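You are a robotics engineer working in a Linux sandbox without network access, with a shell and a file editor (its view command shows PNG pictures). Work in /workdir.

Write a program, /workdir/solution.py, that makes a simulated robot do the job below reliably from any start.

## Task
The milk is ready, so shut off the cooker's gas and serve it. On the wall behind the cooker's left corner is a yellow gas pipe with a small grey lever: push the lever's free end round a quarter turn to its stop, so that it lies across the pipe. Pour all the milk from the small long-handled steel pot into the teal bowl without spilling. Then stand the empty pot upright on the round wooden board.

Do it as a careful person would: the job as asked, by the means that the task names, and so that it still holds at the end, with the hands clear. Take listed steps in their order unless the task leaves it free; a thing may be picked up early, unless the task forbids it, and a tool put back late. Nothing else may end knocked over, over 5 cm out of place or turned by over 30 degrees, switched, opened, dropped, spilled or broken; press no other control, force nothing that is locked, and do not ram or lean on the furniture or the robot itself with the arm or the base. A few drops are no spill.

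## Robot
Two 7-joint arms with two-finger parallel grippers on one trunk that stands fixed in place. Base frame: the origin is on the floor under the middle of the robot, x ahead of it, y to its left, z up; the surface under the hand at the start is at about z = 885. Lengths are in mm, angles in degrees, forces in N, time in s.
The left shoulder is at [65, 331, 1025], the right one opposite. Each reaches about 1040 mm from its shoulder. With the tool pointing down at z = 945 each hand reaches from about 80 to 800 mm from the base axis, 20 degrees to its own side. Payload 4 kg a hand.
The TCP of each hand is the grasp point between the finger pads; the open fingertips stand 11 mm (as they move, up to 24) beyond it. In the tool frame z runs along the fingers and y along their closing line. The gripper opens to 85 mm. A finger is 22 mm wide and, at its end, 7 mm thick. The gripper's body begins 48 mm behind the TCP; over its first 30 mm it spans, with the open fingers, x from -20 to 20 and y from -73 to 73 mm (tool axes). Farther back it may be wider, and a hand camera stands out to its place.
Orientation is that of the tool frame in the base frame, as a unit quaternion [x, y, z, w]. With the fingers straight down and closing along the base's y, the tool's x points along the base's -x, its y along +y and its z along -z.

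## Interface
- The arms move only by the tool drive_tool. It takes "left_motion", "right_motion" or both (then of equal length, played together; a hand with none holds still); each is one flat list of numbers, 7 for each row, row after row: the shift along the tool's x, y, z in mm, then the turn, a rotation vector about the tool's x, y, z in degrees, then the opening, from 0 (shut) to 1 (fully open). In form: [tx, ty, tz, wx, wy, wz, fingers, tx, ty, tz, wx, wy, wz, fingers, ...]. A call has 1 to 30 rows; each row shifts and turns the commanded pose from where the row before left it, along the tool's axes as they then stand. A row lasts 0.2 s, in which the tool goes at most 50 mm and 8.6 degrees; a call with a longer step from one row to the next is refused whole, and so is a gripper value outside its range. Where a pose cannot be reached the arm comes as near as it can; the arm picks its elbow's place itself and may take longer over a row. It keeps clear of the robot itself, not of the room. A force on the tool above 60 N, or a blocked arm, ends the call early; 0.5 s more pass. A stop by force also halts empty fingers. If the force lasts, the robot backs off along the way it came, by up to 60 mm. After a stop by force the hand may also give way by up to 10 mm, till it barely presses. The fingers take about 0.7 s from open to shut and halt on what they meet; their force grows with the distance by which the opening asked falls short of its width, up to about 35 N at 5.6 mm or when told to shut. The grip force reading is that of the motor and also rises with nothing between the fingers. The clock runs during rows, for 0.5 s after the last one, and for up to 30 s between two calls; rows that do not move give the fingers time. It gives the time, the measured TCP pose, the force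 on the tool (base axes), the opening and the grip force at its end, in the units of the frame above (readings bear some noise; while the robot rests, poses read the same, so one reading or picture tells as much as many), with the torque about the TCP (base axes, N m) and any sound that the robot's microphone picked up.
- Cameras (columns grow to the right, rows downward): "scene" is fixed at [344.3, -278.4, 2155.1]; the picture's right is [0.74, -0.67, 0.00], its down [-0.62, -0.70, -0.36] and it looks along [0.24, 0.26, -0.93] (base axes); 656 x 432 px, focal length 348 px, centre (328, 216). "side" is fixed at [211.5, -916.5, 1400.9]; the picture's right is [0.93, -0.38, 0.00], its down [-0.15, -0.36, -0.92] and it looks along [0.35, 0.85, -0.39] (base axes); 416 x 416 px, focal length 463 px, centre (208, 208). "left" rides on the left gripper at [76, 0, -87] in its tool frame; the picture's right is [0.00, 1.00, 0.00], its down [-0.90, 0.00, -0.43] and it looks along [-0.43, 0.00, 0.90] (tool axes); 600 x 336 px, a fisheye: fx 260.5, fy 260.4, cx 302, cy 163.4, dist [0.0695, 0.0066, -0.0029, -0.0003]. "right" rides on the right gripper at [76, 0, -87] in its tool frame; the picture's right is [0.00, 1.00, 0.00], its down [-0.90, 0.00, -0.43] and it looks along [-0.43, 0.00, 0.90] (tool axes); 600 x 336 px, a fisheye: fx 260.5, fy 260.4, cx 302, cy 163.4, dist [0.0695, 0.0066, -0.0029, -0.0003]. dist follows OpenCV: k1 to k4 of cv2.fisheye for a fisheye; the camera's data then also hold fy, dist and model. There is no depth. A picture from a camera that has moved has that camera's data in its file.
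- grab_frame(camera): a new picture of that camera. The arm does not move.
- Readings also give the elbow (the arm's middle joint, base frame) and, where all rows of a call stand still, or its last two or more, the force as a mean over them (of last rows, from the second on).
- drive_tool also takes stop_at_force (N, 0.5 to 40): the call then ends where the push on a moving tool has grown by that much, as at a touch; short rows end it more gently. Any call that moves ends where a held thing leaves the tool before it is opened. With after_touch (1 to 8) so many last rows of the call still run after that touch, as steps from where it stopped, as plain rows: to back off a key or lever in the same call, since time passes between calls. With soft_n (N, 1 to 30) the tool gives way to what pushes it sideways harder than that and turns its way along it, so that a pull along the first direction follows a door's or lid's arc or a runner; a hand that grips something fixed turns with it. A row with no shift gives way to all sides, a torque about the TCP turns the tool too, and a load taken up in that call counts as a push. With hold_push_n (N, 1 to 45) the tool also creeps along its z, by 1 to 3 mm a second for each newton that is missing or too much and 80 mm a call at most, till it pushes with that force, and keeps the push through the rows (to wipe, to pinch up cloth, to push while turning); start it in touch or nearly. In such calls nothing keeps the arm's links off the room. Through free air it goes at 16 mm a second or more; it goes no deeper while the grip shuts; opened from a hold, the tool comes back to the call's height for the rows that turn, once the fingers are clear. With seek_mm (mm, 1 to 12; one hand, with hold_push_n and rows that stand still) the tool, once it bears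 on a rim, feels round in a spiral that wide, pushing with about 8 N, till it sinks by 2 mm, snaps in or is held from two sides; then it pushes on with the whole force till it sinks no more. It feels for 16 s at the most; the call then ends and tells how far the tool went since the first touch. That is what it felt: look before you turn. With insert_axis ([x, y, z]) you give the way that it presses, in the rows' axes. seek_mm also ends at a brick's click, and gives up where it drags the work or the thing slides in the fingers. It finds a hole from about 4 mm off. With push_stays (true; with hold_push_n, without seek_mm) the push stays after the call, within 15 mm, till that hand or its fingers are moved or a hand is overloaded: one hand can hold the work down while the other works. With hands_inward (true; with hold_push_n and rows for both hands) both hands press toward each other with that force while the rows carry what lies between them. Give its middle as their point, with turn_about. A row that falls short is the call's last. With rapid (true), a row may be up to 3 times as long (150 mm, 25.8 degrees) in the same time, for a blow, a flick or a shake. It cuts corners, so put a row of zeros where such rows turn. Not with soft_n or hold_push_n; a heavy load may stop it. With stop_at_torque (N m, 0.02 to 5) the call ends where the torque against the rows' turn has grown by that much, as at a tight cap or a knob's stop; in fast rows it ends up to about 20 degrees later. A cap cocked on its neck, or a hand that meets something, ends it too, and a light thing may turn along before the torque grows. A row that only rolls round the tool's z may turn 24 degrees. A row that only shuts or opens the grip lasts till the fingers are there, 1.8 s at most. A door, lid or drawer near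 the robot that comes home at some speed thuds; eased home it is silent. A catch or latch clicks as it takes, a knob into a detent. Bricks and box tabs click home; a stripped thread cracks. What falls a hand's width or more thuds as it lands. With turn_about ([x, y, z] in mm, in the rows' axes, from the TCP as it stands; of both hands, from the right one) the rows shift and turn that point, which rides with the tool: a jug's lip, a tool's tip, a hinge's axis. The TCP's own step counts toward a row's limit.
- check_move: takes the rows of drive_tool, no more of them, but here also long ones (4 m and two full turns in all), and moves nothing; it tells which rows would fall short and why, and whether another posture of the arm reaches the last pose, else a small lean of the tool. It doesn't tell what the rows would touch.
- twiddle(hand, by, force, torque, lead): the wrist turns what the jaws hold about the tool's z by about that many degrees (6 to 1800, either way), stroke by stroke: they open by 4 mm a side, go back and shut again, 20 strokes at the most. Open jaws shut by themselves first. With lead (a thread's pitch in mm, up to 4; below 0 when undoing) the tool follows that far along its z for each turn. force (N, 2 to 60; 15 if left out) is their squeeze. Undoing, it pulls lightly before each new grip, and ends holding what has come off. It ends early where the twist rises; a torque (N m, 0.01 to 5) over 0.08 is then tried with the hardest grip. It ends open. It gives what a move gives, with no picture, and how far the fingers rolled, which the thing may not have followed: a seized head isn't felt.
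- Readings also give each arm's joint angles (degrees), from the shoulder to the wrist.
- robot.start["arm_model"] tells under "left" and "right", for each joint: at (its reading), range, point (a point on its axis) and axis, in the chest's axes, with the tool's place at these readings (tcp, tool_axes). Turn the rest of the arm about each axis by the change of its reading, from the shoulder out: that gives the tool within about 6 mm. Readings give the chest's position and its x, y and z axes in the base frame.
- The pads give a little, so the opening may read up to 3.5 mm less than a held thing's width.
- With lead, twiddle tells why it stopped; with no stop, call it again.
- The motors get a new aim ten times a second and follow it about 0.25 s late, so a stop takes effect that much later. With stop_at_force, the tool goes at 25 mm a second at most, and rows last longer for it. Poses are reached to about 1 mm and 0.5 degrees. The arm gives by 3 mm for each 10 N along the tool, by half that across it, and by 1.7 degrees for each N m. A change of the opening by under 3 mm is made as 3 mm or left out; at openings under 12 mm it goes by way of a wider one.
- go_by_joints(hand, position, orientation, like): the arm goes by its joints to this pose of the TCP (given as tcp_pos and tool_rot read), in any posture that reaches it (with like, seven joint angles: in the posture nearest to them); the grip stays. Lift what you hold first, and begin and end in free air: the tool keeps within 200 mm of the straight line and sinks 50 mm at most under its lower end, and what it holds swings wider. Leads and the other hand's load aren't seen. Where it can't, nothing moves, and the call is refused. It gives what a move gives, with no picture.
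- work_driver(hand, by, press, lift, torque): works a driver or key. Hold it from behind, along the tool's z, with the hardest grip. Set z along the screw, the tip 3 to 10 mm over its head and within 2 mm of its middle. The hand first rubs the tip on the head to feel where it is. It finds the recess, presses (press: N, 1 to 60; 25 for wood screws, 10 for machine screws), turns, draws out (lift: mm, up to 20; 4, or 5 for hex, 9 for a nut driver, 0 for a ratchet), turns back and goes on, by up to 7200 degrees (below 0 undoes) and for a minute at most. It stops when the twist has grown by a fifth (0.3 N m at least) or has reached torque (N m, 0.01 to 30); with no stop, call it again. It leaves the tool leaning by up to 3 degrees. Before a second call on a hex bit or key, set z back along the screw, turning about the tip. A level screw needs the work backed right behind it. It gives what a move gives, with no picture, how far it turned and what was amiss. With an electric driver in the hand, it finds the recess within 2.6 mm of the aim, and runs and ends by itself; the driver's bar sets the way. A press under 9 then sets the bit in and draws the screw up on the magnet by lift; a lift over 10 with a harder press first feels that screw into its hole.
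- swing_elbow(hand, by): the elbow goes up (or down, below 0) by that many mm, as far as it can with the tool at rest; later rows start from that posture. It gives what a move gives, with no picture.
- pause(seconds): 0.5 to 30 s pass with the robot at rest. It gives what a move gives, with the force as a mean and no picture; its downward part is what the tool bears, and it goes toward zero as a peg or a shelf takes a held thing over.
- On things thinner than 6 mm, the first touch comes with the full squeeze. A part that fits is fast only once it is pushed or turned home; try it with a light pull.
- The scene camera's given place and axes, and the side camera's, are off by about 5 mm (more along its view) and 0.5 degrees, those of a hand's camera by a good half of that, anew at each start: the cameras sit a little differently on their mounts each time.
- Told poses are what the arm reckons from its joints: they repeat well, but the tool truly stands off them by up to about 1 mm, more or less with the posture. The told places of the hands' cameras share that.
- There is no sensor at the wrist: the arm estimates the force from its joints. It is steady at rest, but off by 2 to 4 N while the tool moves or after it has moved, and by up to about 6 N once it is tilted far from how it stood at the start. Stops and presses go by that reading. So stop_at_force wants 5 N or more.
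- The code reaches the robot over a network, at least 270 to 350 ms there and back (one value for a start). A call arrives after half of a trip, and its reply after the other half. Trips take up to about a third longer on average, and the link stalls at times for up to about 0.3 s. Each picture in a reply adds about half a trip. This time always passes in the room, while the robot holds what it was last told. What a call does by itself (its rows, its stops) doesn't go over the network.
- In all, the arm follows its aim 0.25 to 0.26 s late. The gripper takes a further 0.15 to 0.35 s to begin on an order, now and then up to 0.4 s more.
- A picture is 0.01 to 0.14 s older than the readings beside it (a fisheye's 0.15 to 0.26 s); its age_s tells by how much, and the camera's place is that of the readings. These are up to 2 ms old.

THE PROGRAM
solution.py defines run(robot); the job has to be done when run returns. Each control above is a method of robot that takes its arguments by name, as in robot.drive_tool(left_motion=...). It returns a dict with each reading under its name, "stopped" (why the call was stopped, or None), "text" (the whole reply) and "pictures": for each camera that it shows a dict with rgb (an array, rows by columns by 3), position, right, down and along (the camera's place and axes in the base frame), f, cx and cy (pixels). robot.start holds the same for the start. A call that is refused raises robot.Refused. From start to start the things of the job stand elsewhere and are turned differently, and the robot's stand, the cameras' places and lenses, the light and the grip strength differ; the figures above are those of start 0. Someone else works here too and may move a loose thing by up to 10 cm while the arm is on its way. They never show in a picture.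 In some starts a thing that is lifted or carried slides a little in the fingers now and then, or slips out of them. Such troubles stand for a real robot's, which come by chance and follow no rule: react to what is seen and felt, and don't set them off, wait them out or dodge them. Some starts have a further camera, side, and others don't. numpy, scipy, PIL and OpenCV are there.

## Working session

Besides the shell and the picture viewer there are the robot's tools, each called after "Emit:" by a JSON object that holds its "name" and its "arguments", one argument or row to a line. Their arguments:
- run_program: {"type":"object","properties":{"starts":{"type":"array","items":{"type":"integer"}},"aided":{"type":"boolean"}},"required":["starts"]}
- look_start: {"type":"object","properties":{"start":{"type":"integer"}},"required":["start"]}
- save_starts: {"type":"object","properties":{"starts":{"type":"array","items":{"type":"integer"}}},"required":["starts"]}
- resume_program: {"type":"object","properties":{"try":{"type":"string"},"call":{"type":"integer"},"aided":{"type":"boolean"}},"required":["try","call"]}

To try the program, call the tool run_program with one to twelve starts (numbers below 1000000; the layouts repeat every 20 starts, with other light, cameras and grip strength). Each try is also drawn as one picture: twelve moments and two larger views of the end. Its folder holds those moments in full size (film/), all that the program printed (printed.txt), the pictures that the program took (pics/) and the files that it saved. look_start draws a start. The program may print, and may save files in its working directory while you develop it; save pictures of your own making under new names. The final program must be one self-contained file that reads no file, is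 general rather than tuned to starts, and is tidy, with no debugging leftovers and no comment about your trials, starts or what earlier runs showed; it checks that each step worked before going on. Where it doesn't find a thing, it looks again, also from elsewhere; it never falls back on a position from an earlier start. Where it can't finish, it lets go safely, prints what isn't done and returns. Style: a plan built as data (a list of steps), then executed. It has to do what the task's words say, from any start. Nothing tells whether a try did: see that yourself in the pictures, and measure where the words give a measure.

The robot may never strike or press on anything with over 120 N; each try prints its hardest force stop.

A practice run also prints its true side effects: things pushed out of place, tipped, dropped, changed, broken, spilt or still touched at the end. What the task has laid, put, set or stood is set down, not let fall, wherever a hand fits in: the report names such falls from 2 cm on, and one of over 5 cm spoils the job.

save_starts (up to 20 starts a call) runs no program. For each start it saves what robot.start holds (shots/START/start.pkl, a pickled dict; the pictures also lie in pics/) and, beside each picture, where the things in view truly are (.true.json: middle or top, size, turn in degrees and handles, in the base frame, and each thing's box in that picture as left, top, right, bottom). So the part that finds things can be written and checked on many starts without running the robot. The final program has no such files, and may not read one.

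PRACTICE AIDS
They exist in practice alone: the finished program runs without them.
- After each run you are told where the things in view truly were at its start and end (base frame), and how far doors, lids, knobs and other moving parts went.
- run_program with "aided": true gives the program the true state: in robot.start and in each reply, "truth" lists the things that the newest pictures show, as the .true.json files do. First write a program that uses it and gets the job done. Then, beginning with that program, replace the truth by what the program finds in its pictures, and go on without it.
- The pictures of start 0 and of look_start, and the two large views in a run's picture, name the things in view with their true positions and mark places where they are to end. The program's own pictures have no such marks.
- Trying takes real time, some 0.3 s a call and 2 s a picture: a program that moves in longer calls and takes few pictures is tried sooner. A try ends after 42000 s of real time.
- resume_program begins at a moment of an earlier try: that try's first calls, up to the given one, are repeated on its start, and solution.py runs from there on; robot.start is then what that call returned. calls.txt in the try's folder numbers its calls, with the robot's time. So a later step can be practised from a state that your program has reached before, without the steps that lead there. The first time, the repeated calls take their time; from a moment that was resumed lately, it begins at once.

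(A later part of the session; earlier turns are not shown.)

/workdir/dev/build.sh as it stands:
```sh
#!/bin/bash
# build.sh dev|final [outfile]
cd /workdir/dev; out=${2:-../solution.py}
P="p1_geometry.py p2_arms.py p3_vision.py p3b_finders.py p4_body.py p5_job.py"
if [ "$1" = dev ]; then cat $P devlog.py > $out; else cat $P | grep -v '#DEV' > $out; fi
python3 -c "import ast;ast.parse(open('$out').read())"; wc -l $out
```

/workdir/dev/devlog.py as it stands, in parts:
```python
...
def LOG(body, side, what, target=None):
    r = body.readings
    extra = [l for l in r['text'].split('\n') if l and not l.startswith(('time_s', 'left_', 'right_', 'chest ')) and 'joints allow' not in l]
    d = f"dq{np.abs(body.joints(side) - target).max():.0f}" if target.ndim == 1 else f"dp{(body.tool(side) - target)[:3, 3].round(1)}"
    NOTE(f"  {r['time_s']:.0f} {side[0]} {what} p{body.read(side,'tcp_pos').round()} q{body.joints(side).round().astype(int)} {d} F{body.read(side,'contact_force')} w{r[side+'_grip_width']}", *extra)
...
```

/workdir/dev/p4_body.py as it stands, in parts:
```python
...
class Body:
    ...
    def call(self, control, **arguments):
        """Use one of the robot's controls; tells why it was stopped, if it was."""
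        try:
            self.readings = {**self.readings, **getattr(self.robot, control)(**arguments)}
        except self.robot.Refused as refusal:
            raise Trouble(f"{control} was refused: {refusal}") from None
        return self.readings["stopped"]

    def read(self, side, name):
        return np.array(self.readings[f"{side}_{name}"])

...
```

```bash
cd /workdir; sed -n 800,1240p solution.py
```

```text
    pot = shift(inset - BOWL_RADIUS, 0, BOWL_TOP) @ turn(Y, tilt) @ shift(-POT_RADIUS, 0, -POT_HEIGHT) @ turn(Z, -spout)
    rises = np.arange(90, 5, -0.5)
    rim = place(np.linalg.inv(pot), ring(BOWL_RADIUS, BOWL_TOP, 90) - rises[:, None, None] * Z)
    gaps = np.min([part.distance(rim).min(1) for part in POT_PARTS], 0)
    return shift(z=rises[np.argmin(np.r_[gaps[:-1] > RIM_GAP, False])]) @ pot


def pour_ways(grasp, tilts):
    """The pot's poses through the tilts, for each of a fan of directions in which it may pour."""
    poses = np.array([tipped(grasp.spout, tilt) for tilt in tilts])
    straight = grasp.spout - 180 * round(grasp.spout / 180)
    return np.array([turn(Z, straight + angle) @ poses for angle in range(-90, 81, 10)])


def standing_ways(grasp, height):
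    """For each way round that the pot may stand at the origin: its poses above and on the spot, and one that
    stands for the hand's drawing back."""
    back = shift(*-DRAW_BACK * grasp.hold[:3, 2])
    poses = np.array([shift(z=CARRY_Z), shift(z=height), shift(z=height) @ back])
    return np.array([turn(Z, heading) @ poses for heading in range(-180, 180, 15)])


# ---------------------------------------------------------------- the job

class Job:
    """What is known of the things, and the actions of which the plan is made."""

    def __init__(self, robot):
        self.body = Body(robot)
        self.kitchen = self.valve = self.pusher = self.lever = self.pushed_to = None
        self.dishes, self.seen_from = {BOWL: None, BOARD: None}, {}
        self.pot = self.burner = self.grasp = self.hold = self.tipping = self.steepest = None
        self.poured = False

    # ------------------------------------------------ knowing the room

    def obstacles(self):
        if self.kitchen is None:
            return []
        dishes = [Post(at, dish.profile[0][0] + 2, dish.profile[0][1])
                  for dish, at in self.dishes.items() if at is not None]
        board = self.kitchen[:3, 3] if self.dishes[BOARD] is None else self.dishes[BOARD]
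        return furniture(self.kitchen) + dishes + [bottles(self.kitchen, board)]

    def easiest(self, side, ways, extra_cost=0):
        """The index of the way of tool poses that the arm follows best from where it is."""
        load = place(np.linalg.inv(self.hold), POT_HULL) if side == "right" and self.hold is not None else ()
        postures = np.tile(self.body.joints(side), (len(ways), 1))
        cost = self.body.planner(side, self.obstacles(), load).rehearse(postures, ways)[0] + extra_cost
        if not np.isfinite(cost.min()):
            raise Trouble(f"the {side} arm has no free way on from here")
        return cost.argmin()

    def observe(self, *needed):
        """Look at the bowl, the board and the pot in the hand; gives the hand's view and the scene's."""
        hand, scene = self.body.look("right"), self.body.look("scene")
        if self.hold is not None:
            self.check_hold(hand)
        for dish, expected in self.dishes.items():
            found = find_dish(dish, hand, scene, self.kitchen, expected)
            if found is not None:
                self.dishes[dish], self.seen_from[dish] = found, self.body.tool("right")
            elif dish in needed:
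                raise Trouble(f"the {dish.name} is not to be seen")
        return hand, scene

    def travel_right(self, posture):
        pot = [] if self.pot is None else [Post(self.pot[:3, 3], 60, self.pot[2, 3] + 70)]
        self.body.travel("right", posture, self.obstacles() + pot)

    def held_pot(self):
        return self.body.tool("right") @ np.linalg.inv(self.hold)

    def fingers_empty(self):
        return self.body.read("right", "grip_width") < 1.5

    def check_hold(self, view, must_see=True):
        """Make sure that the pot is in the fingers, and take in how it has slid."""
        if self.fingers_empty():
            raise Trouble("the pot is not in the fingers")
        hold = find_hold(view, self.body.tool("right"), self.hold)
        if hold is None and must_see:
            raise Trouble("the pot is not seen in the fingers")
        self.hold = self.hold if hold is None else hold

    def find_cooker(self):
        in_scene = find_kitchen(self.body.look("scene"), height_doubt=8)
        guess = None if in_scene is None else upright(in_scene, 0)
        by_hand = find_kitchen(self.body.look("right"), guess)
        self.kitchen = guess if by_hand is None else by_hand
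        if self.kitchen is None:
            raise Trouble("the cooker is not to be seen")
        if in_scene is not None:
            self.body.scene_correction = self.kitchen @ np.linalg.inv(in_scene)

    # ------------------------------------------------ the gas valve

    def face_valve(self):
        if self.pusher is not None:
            return
        valve, options = self.kitchen @ VALVE_IN_KITCHEN, []
        planner = self.body.planner("left", self.obstacles())
        for hand in PUSHERS:
            way = [valve @ VALVE_LOOKOUT @ hand, behind_lever(valve, hand, 0, 11) @ shift(z=-35),
                   *[behind_lever(valve, hand, angle) for angle in (0, 30, 60, 90)], valve @ VALVE_LOOKOUT @ hand]
            options += [(cost, first, hand) for cost, first, _ in planner.entries(way, self.body.joints("left"))]
        if not options:
            raise Trouble("the valve is out of reach")
        _, posture, hand = min(options, key=lambda option: option[0])
        self.body.travel("left", posture, self.obstacles())
        self.pusher = hand

    def read_lever(self):
        view = self.body.look("left")
        valve = find_valve(view, self.kitchen @ VALVE_IN_KITCHEN)
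        lever = None if valve is None else find_lever(view, valve)
        if lever is None:
            raise Trouble("the valve's lever is not to be seen")
        self.valve, self.lever = valve, lever

    def lever_felt(self):
        """The lever's angle, judged by where the fingers that push it are."""
        angles = np.arange(-10.0, 101.0)
        arc = np.array([behind_lever(self.valve, self.pusher, angle) for angle in angles])
        return angles[apart(arc, self.body.tool("left")).argmin()]

    def reach_lever(self):
        ready = behind_lever(self.valve, self.pusher, self.lever, 11)
        self.body.opening["left"] = 0.0
        self.body.glide("left", ready @ shift(z=-45))
        if self.body.feel("left", ready, 9, 4):
            raise Trouble("the fingers met something on their way behind the lever")
        return ready

    def leave_lever(self):
        self.pushed_to = self.lever_felt()
        self.body.back_off("left", behind_lever(self.valve, self.pusher, self.pushed_to, 12))
        self.draw_back()
        self.read_lever()

    def draw_back(self):
        self.body.glide("left", self.valve @ VALVE_LOOKOUT @ self.pusher)
        self.body.grip("left", 1.0)

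    def swing_lever(self):
        """Push in short strokes. The arm gives, mostly across the tool, so its aim has to lead the fingers."""
        aim, fingers = self.reach_lever(), self.pusher[:3, 2]
        for _ in range(16):
            angle, last = self.lever_felt(), aim
            onward = lever_way(self.valve, angle + 10)
            give = onward - 0.75 * fingers * (fingers @ onward)
            lag = max(0, (last - self.body.tool("left"))[:3, 3] @ onward / (give @ onward))
            aim = shift(*give * lag) @ behind_lever(self.valve, self.pusher, angle + 10)
            if self.body.drive("left", [blend(last, aim, k / 3) for k in (1, 2, 3)], start=last) or angle > 85:
                break
        self.leave_lever()

    def seat_lever(self):
        """Press the lever home, unless it was both seen and felt to reach its stop."""
        if self.lever < SEEN_AT_STOP or self.pushed_to < FELT_AT_STOP:
            self.reach_lever()
            self.body.press("left", lever_way(self.valve, np.clip(65, self.lever + 3, self.lever + 20)), 45)
            self.leave_lever()

    def check_lever(self):
        if self.lever < LEVER_SHUT:
            raise Trouble(f"the lever stands at {self.lever:.0f} of 90 degrees")

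    # ------------------------------------------------ taking the pot

    def locate_pot(self):
        """Search the cooker, the board and the counter, with a leaning toward where the pot last was."""
        views, cooker = self.observe(BOWL, BOARD), self.kitchen @ shift(z=GRATE_Z)
        places = [(cooker, 238), (shift(*self.dishes[BOARD]) @ shift(z=BOARD_TOP), 70),
                  (self.kitchen @ shift(-20, -500, COUNTER_Z), 238)]

        def likelihood(found):
            is_bowl = np.linalg.norm((found[0][:3, 3] - self.dishes[BOWL])[:2]) < BOWL_RADIUS
            return found[1] - 2e-4 * apart(found[0], cooker if self.pot is None else self.pot) - is_bowl

        pot, score = max((find_pot(views, *where) for where in places), key=likelihood)
        if score < 0.2:
            raise Trouble("the pot is not to be seen")
        self.pot = pot

    def confirm_pot(self, tolerance):
        """Look at the standing pot from close by: it has to be about where it was thought to be."""
        expected = self.pot
        pot, score = find_pot([self.body.look("right")], expected, 70)
        if score < 0.28:
            raise Trouble("the pot is not to be seen from close by")
        self.pot = pot
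        if pots_apart(pot, expected) > tolerance:
            raise Trouble("the pot is not where it was")

    def onward_cost(self, postures, grasp):
        """For each posture in which the pot has been lifted, the cost of the rest of the job.

        It is lower where the arm has room to make up for a pot that hangs askew in the fingers."""
        def cheapest(ways, hold):
            planner = self.body.planner("right", self.obstacles(), place(np.linalg.inv(hold), POT_HULL))
            tools = np.tile(ways @ hold, (len(postures), 1, 1, 1))
            return planner.rehearse(np.repeat(postures, len(ways), 0), tools)[0].reshape(len(postures), -1).min(1)

        standing = cheapest(shift(*self.dishes[BOARD]) @ standing_ways(grasp, BOARD_TOP), grasp.hold)
        if self.poured:
            return standing
        pours = shift(*self.dishes[BOWL]) @ pour_ways(grasp, (0, 40, 80, 115, 60, 0))
        straight, *askew = (cheapest(pours, grasp.hold @ turn(Y, -droop)) for droop in (0, 8, 16))
        return straight + np.minimum(askew, straight + 1500).mean(0) + np.minimum(standing, 3000)

    def grasp_options(self, grasps):
        """For the grasps with which the arm can do the rest: the cost, the posture to start from and the grasp."""
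        body, options = self.body, []
        for grasp in grasps:
            tool = self.pot @ grasp.hold
            way = [tool @ shift(z=-DRAW_BACK), tool, upright(self.pot, CARRY_Z) @ grasp.hold]
            points_back = tool[0, 2] < -0.3
            entries = [] if points_back else body.planner("right", self.obstacles()).entries(way, body.joints("right"))
            if not entries:
                continue
            cost, first, last = map(np.array, zip(*entries))
            cost += self.onward_cost(last, grasp)
            options += [option for option in zip(cost, first, [grasp] * len(cost)) if np.isfinite(option[0])]
        return options

    def choose_grasp(self):
        options = self.grasp_options(USUAL_GRASPS) or self.grasp_options(STEEP_GRASPS)
        if not options:
            raise Trouble("the pot is out of reach")
        return min(options, key=lambda option: option[0])[1:]

    def take_pot(self):
        if self.hold is not None:
            return
        body = self.body
        self.locate_pot()
        posture, self.grasp = self.choose_grasp()
        self.travel_right(posture)
        self.confirm_pot(50)
        body.opening["right"] = HALF_OPEN
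        body.glide("right", self.pot @ self.grasp.hold @ shift(z=-DRAW_BACK))
        body.glide("right", self.pot @ self.grasp.hold @ shift(z=-50))
        self.confirm_pot(15)
        if self.burner is None:
            self.burner = self.pot
        if body.feel("right", self.pot @ self.grasp.hold, 8, 4):
            raise Trouble("the fingers met something on their way over the rim")
        body.grip("right", 0.0)
        self.hold = self.grasp.hold
        self.check_hold(body.look("right"))
        body.glide("right", upright(self.pot, CARRY_Z) @ self.grasp.hold, 10)

    def hover(self, dish, ways):
        """Bring the pot to the start of one of its ways over a dish, and give that way's index.

        The way is checked after each move, and chosen anew if the dish was moved or the pot slid."""
        self.observe()
        there = np.zeros(len(ways), bool)
        for _ in range(6):
            tools = shift(*self.dishes[dish]) @ ways @ self.hold
            best = self.easiest("right", tools, 400 * ~there)
            if there[best]:
                return best
            self.body.glide("right", tools[best, 0], 15, 3)
            self.observe()
            if apart(self.seen_from[dish], tools[best, 0]) > 120:
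                raise Trouble(f"the {dish.name} has not been seen from close by")
            there = pots_apart(shift(*self.dishes[dish]) @ ways[:, 0], self.held_pot()) < 16
        raise Trouble(f"the pot does not come to rest over the {dish.name}")

    # ------------------------------------------------ pouring

    def carry_to_bowl(self):
        ways = pour_ways(self.grasp, POUR_TILTS)
        outline = np.concatenate([shift(z=12) @ ways[:, :1], ways[:, [8, 14, -1, 10, 0]]], 1)
        self.tipping = ways[self.hover(BOWL, outline)]

    def pour(self):
        body, poses = self.body, shift(*self.dishes[BOWL]) @ self.tipping
        body.glide("right", poses[0] @ self.hold, 6, 2)
        body.follow("right", poses[1:] @ self.hold)
        self.check_hold(body.look("right"), must_see=False)
        if tilt_of(self.held_pot()) < EMPTY_TILT + 3:
            body.glide("right", poses[-1] @ self.hold)
            self.check_hold(body.look("right"), must_see=False)
        self.steepest = tilt_of(self.held_pot())
        body.call("pause", seconds=2)
        body.glide("right", shift(z=8) @ poses[-1] @ self.hold)
        body.follow("right", shift(z=8) @ poses[-2::-1] @ self.hold)

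    def check_pour(self):
        if self.steepest < EMPTY_TILT:
            raise Trouble(f"the pot was tipped by only {self.steepest:.0f} degrees")
        if shows_milk(self.observe()[1], self.dishes[BOWL]) is False:
            raise Trouble("the bowl is still empty")
        self.poured = True

    def check_bowl(self):
        """The pot hides much of the bowl while it pours, so the milk is looked for again once the pot is away."""
        if not any(shows_milk(view, self.dishes[BOWL]) for view in self.observe(BOWL)):
            raise Trouble("the milk is not to be seen in the bowl")

    # ------------------------------------------------ standing the pot on the board

    def carry_to_board(self):
        ways = standing_ways(self.grasp, BOARD_TOP)
        best = self.hover(BOARD, ways)
        self.pot = shift(*self.dishes[BOARD]) @ ways[best, 1]

    def set_down(self):
        """Lower the pot to where it is to stand, feel it touch, let go and draw back."""
        body = self.body
        body.glide("right", shift(z=30) @ self.pot @ self.hold, 10, 3)
        self.check_hold(body.look("right"), must_see=False)
        body.glide("right", shift(z=14) @ self.pot @ self.hold, 6, 2)
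        for _ in range(3):
            touched = body.feel("right", shift(z=-12) @ self.pot @ self.hold, 6, 1.5)
            self.check_hold(body.look("right"), must_see=False)
            if touched and self.held_pot()[2, 3] < self.pot[2, 3] + 6:
                break
        if not touched:
            raise Trouble("nothing bears the pot")
        self.let_go()

    def let_go(self):
        self.hold = None
        self.body.grip("right", HALF_OPEN)
        self.body.glide("right", self.body.tool("right") @ shift(z=-DRAW_BACK))
        self.body.grip("right", 1.0)

    def check_pot(self):
        self.confirm_pot(50)
        self.observe(BOARD)
        off = np.linalg.norm((self.pot[:3, 3] - self.dishes[BOARD])[:2])
        if off > BOARD_RADIUS - POT_RADIUS or tilt_of(self.pot) > 8:
            raise Trouble(f"the pot is {off:.0f} mm off the board's middle, leaning by {tilt_of(self.pot):.0f} degrees")

    # ------------------------------------------------ after a trouble

    def step_aside(self, side, tool, reach):
        """Go to a pose and from there a random way aside, to see things from elsewhere."""
        ways = [[tool, shift(*offset) @ tool] for offset in RANDOM.permutation(ring(reach, 0, 12))[:5]]
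        for pose in ways[self.easiest(side, ways)]:
            self.body.glide(side, pose, 12, 3)

    def free_left(self):
        if self.body.opening["left"] < 1:
            self.draw_back()
        elif self.pusher is not None and self.lever is None:
            self.step_aside("left", self.body.tool("left"), 30)

    def free_right(self):
        """Draw back fingers that hold nothing."""
        if self.hold is not None and self.fingers_empty():
            self.pot, self.hold = self.held_pot(), None
        if self.hold is None and self.body.opening["right"] < 1:
            self.let_go()

    def ease_elbow(self):
        """The arm picks its elbow's place itself; swing it out of a cramped one while the pot stays still."""
        body = self.body
        if self.hold is not None:
            tool = body.tool("right")
            for posture in body.planner("right", self.obstacles()).ease(body.joints("right")):
                if not body.assume("right", tool, posture):
                    raise Trouble("the right elbow does not swing as asked")

    def visit(self, lookout, reach):
        """Take the empty right hand to a random place round a lookout where the arm has room."""
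        planner = self.body.planner("right", self.obstacles())
        for offset in RANDOM.permutation(ring(reach, 0, 12)):
            entries = planner.entries([shift(*offset) @ lookout], self.body.joints("right"))
            if entries and planner.clearance(entries[0][1])[0] > 30:
                self.travel_right(entries[0][1])
                break
        self.body.grip("right", 1.0)

    def look_into_bowl(self):
        self.visit(shift(*self.dishes[BOWL]) @ LOOKOUT_OVER_BOWL, 20)

    def look_elsewhere(self):
        if self.hold is not None:
            self.step_aside("right", upright(self.held_pot(), CARRY_Z + 20) @ self.hold, 90)
        elif self.kitchen is None:
            self.step_aside("right", self.body.tool("right"), 90)
        else:
            self.visit(self.kitchen @ LOOKOUT_IN_KITCHEN, 70)

    def put_back(self):
        """Stand a pot that is still held where it was first taken, turned the same way if the arm can."""
        if self.hold is not None:
            ways = shift(*self.burner[:2, 3]) @ standing_ways(self.grasp, self.burner[2, 3])
            turned = np.linalg.norm(twist_between(self.burner, ways[:, 1]), axis=1)
            above, self.pot, _ = ways[self.easiest("right", ways @ self.hold, 20 * turned)]
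            self.body.glide("right", above @ self.hold, 15, 3)
            self.set_down()


# ---------------------------------------------------------------- the plan

# A step whose actions fail is tried again after each of its remedies.
Step = namedtuple("Step", "aim actions remedies")
LOOK_AGAIN = [Job.free_right, Job.look_elsewhere]
TAKE_AFRESH = [Job.free_right, Job.ease_elbow, Job.put_back, Job.free_right, Job.look_elsewhere]
GIVE_UP = [Job.free_left, Job.free_right, Job.put_back, Job.ease_elbow, Job.put_back, Job.free_right]
PLAN = [
    Step("find the cooker", [Job.find_cooker], [LOOK_AGAIN] * 5),
    Step("shut the gas valve", [Job.face_valve, Job.read_lever, Job.swing_lever, Job.seat_lever, Job.check_lever],
         [[Job.free_left]] * 5),
    Step("pour the milk into the bowl", [Job.take_pot, Job.carry_to_bowl, Job.pour, Job.check_pour],
         [LOOK_AGAIN, TAKE_AFRESH] * 4),
    Step("stand the pot on the board", [Job.take_pot, Job.carry_to_board, Job.set_down, Job.check_pot],
         [LOOK_AGAIN, LOOK_AGAIN, TAKE_AFRESH] * 3),
    Step("see the milk in the bowl", [Job.check_bowl], [[Job.look_into_bowl], LOOK_AGAIN] * 3),
]


def attempt(job, actions):
    """Do the actions in turn; true if all of them worked."""
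    try:
        for action in actions:
            action(job)
    except Trouble as trouble:
        print(f"  trouble: {trouble}")
        return False
    return True


def run(robot):
    job = Job(robot)
    for number, step in enumerate(PLAN):
        for remedy in [*step.remedies, GIVE_UP]:
            if attempt(job, step.actions):
                print(f"done: {step.aim}")
                break
            for action in remedy:
                attempt(job, [action])
        else:
            print("not done: " + "; ".join(left.aim for left in PLAN[number:]))
            return
```

```bash
cd /workdir/dev; grep -n -B3 -A4 'stopped = self.call' p4_body.py; grep -n '#DEV' p*.py | head -40
```

```text
67-        poses = [self.tool(side) if start is None else start, *poses]
68-        rows = [[*place(np.linalg.inv(a), b[:3, 3]), *twist_between(a, b), self.opening[side]]
69-                for a, b in zip(poses, poses[1:])]
70:        stopped = self.call("drive_tool", **{f"{side}_motion": np.ravel(rows).tolist()}, **options)
71-        LOG(self, side, f'drive{len(rows)}', poses[-1])  #DEV
72-        return stopped
73-
74-    def follow(self, side, poses):
p3b_finders.py:42:    NOTE('SCORE mount', round(score, 2))  #DEV
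p3b_finders.py:54:    NOTE('SCORE kitchen', round(score, 2))  #DEV
p3b_finders.py:62:    NOTE('SCORE lever', round(scores.max(), 2))  #DEV
p3b_finders.py:77:    NOTE('SCORE valve', round(score, 2))  #DEV
p3b_finders.py:93:    NOTE('SCORE', dish.name, round(hand_score + scene_score, 2))  #DEV
p3b_finders.py:110:    NOTE('SCORE milk', bare.round(2), ringed.round(2))  #DEV
p3b_finders.py:162:    NOTE('SCORE hold', round(fit, 2))  #DEV
p4_body.py:50:        LOG(self, side, 'leg', posture)  #DEV
p4_body.py:71:        LOG(self, side, f'drive{len(rows)}', poses[-1])  #DEV
p5_job.py:96:        NOTE('easiest', cost.round())  #DEV
p5_job.py:108:            NOTE(dish.name, found, truth=dish.name)  #DEV
p5_job.py:133:        NOTE('held', place(self.held_pot(), 32.5 * Z), 'tilt', tilt_of(self.held_pot()).round(), 'slid', twist_between(self.grasp.hold, self.hold), 'sunk', (self.hold - self.grasp.hold)[2, 3].round(), truth='pot')  #DEV
p5_job.py:144:        NOTE('kitchen', self.kitchen[:3, 3], heading_of(self.kitchen).round(1), by_hand is not None)  #DEV
p5_job.py:170:        NOTE('valve', valve[:3, 3], lever, truth='valve')  #DEV
p5_job.py:188:        NOTE('felt', self.pushed_to)  #DEV
p5_job.py:234:        NOTE('pot', pot[:3, 3], heading_of(pot).round(), score.round(2), 'tilt', tilt_of(pot).round(), truth='pot')  #DEV
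p5_job.py:243:        NOTE('pot close', pot[:3, 3], heading_of(pot).round(), score.round(2), 'tilt', tilt_of(pot).round(), truth='pot')  #DEV
p5_job.py:278:            NOTE('grasp', grasp.spout, np.degrees(np.arcsin(-grasp.hold[2, 2])).round(), cost.min().round(), first[cost.argmin()].round())  #DEV
p5_job.py:478:            NOTE('>>', action.__name__)  #DEV
p5_job.py:482:        NOTE('TROUBLE', trouble)  #DEV
```

```bash
cd /workdir/dev; python3 - <<'E'
s=open('p4_body.py').read()
old='''        stopped = self.call("drive_tool", **{f"{side}_motion": np.ravel(rows).tolist()}, **options)
        LOG(self, side, f'drive{len(rows)}', poses[-1])  #DEV
        return stopped
'''
new='''        return self.call("drive_tool", **{f"{side}_motion": np.ravel(rows).tolist()}, **options)
'''
assert old in s
open('p4_body.py','w').write(s.replace(old,new))
E
./build.sh final; cp ../solution.py final_043.py; python3 -m pyflakes ../solution.py 2>&1 | head; diff final_042.py final_043.py
```

```text
1239 ../solution.py
python3.13: No module named pyflakes
583,586c583,588
<     deep_teal = (teal(view.rgb) > 0.9).astype(np.float32)
<     floor, wall = (sample(deep_teal, view.project(bowl + ring(radius, z, 36))[None])
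<                    for radius, z in ((20, COUNTER_Z + 18), (BOWL_RADIUS - 6, BOWL_TOP - 3)))
<     sight = view.position - bowl - COUNTER_Z * Z
---
>     def colours(radii, z):
>         return np.nan_to_num(sample(view.rgb, view.project(bowl + [ring(radius, z, 36) for radius in radii])))
> 
>     floor, wall = colours([20], COUNTER_Z + 18), colours(range(52, 84, 4), BOWL_TOP - 3)
>     sight, on_wall = view.position - bowl - COUNTER_Z * Z, teal(wall) > 0.9
>     bare, ringed = (teal(floor) > 0.9).mean(), on_wall.any(0).mean()
589c591
<     if floor.mean() > 0.8:
---
>     if bare > 0.8:
591c593
<     return True if floor.mean() < 0.2 and np.nan_to_num(wall).mean() > 0.7 else None
---
>     return True if bare < 0.2 and ringed > 0.7 and np.median(floor) > 1.5 * np.median(wall[on_wall]) else None
709,710c711
<         stopped = self.call("drive_tool", **{f"{side}_motion": np.ravel(rows).tolist()}, **options)
<         return stopped
---
>         return self.call("drive_tool", **{f"{side}_motion": np.ravel(rows).tolist()}, **options)
763a765
> LOOKOUT_OVER_BOWL = shift(-40, 10, 1090) @ pointing(0, 65)
1164a1167,1179
>     def visit(self, lookout, reach):
>         """Take the empty right hand to a random place round a lookout where the arm has room."""
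>         planner = self.body.planner("right", self.obstacles())
>         for offset in RANDOM.permutation(ring(reach, 0, 12)):
>             entries = planner.entries([shift(*offset) @ lookout], self.body.joints("right"))
>             if entries and planner.clearance(entries[0][1])[0] > 30:
>                 self.travel_right(entries[0][1])
>                 break
>         self.body.grip("right", 1.0)
> 
>     def look_into_bowl(self):
>         self.visit(shift(*self.dishes[BOWL]) @ LOOKOUT_OVER_BOWL, 20)
> 
1166d1180
<         body = self.body
1170c1184
<             self.step_aside("right", body.tool("right"), 90)
---
>             self.step_aside("right", self.body.tool("right"), 90)
1172,1178c1186
<             planner, lookout = body.planner("right", self.obstacles()), self.kitchen @ LOOKOUT_IN_KITCHEN
<             entries = [entry for offset in RANDOM.permutation(ring(70, 0, 12))[:3]
<                        for entry in planner.entries([shift(*offset) @ lookout], body.joints("right"))]
<             roomy = [entry for entry in entries if planner.clearance(entry[1])[0] > 30]
<             if roomy:
<                 self.travel_right(min(roomy, key=lambda entry: entry[0])[1])
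<             body.grip("right", 1.0)
---
>             self.visit(self.kitchen @ LOOKOUT_IN_KITCHEN, 70)
1205c1213
<     Step("see the milk in the bowl", [Job.check_bowl], [LOOK_AGAIN] * 4),
---
>     Step("see the milk in the bowl", [Job.check_bowl], [[Job.look_into_bowl], LOOK_AGAIN] * 3),
```

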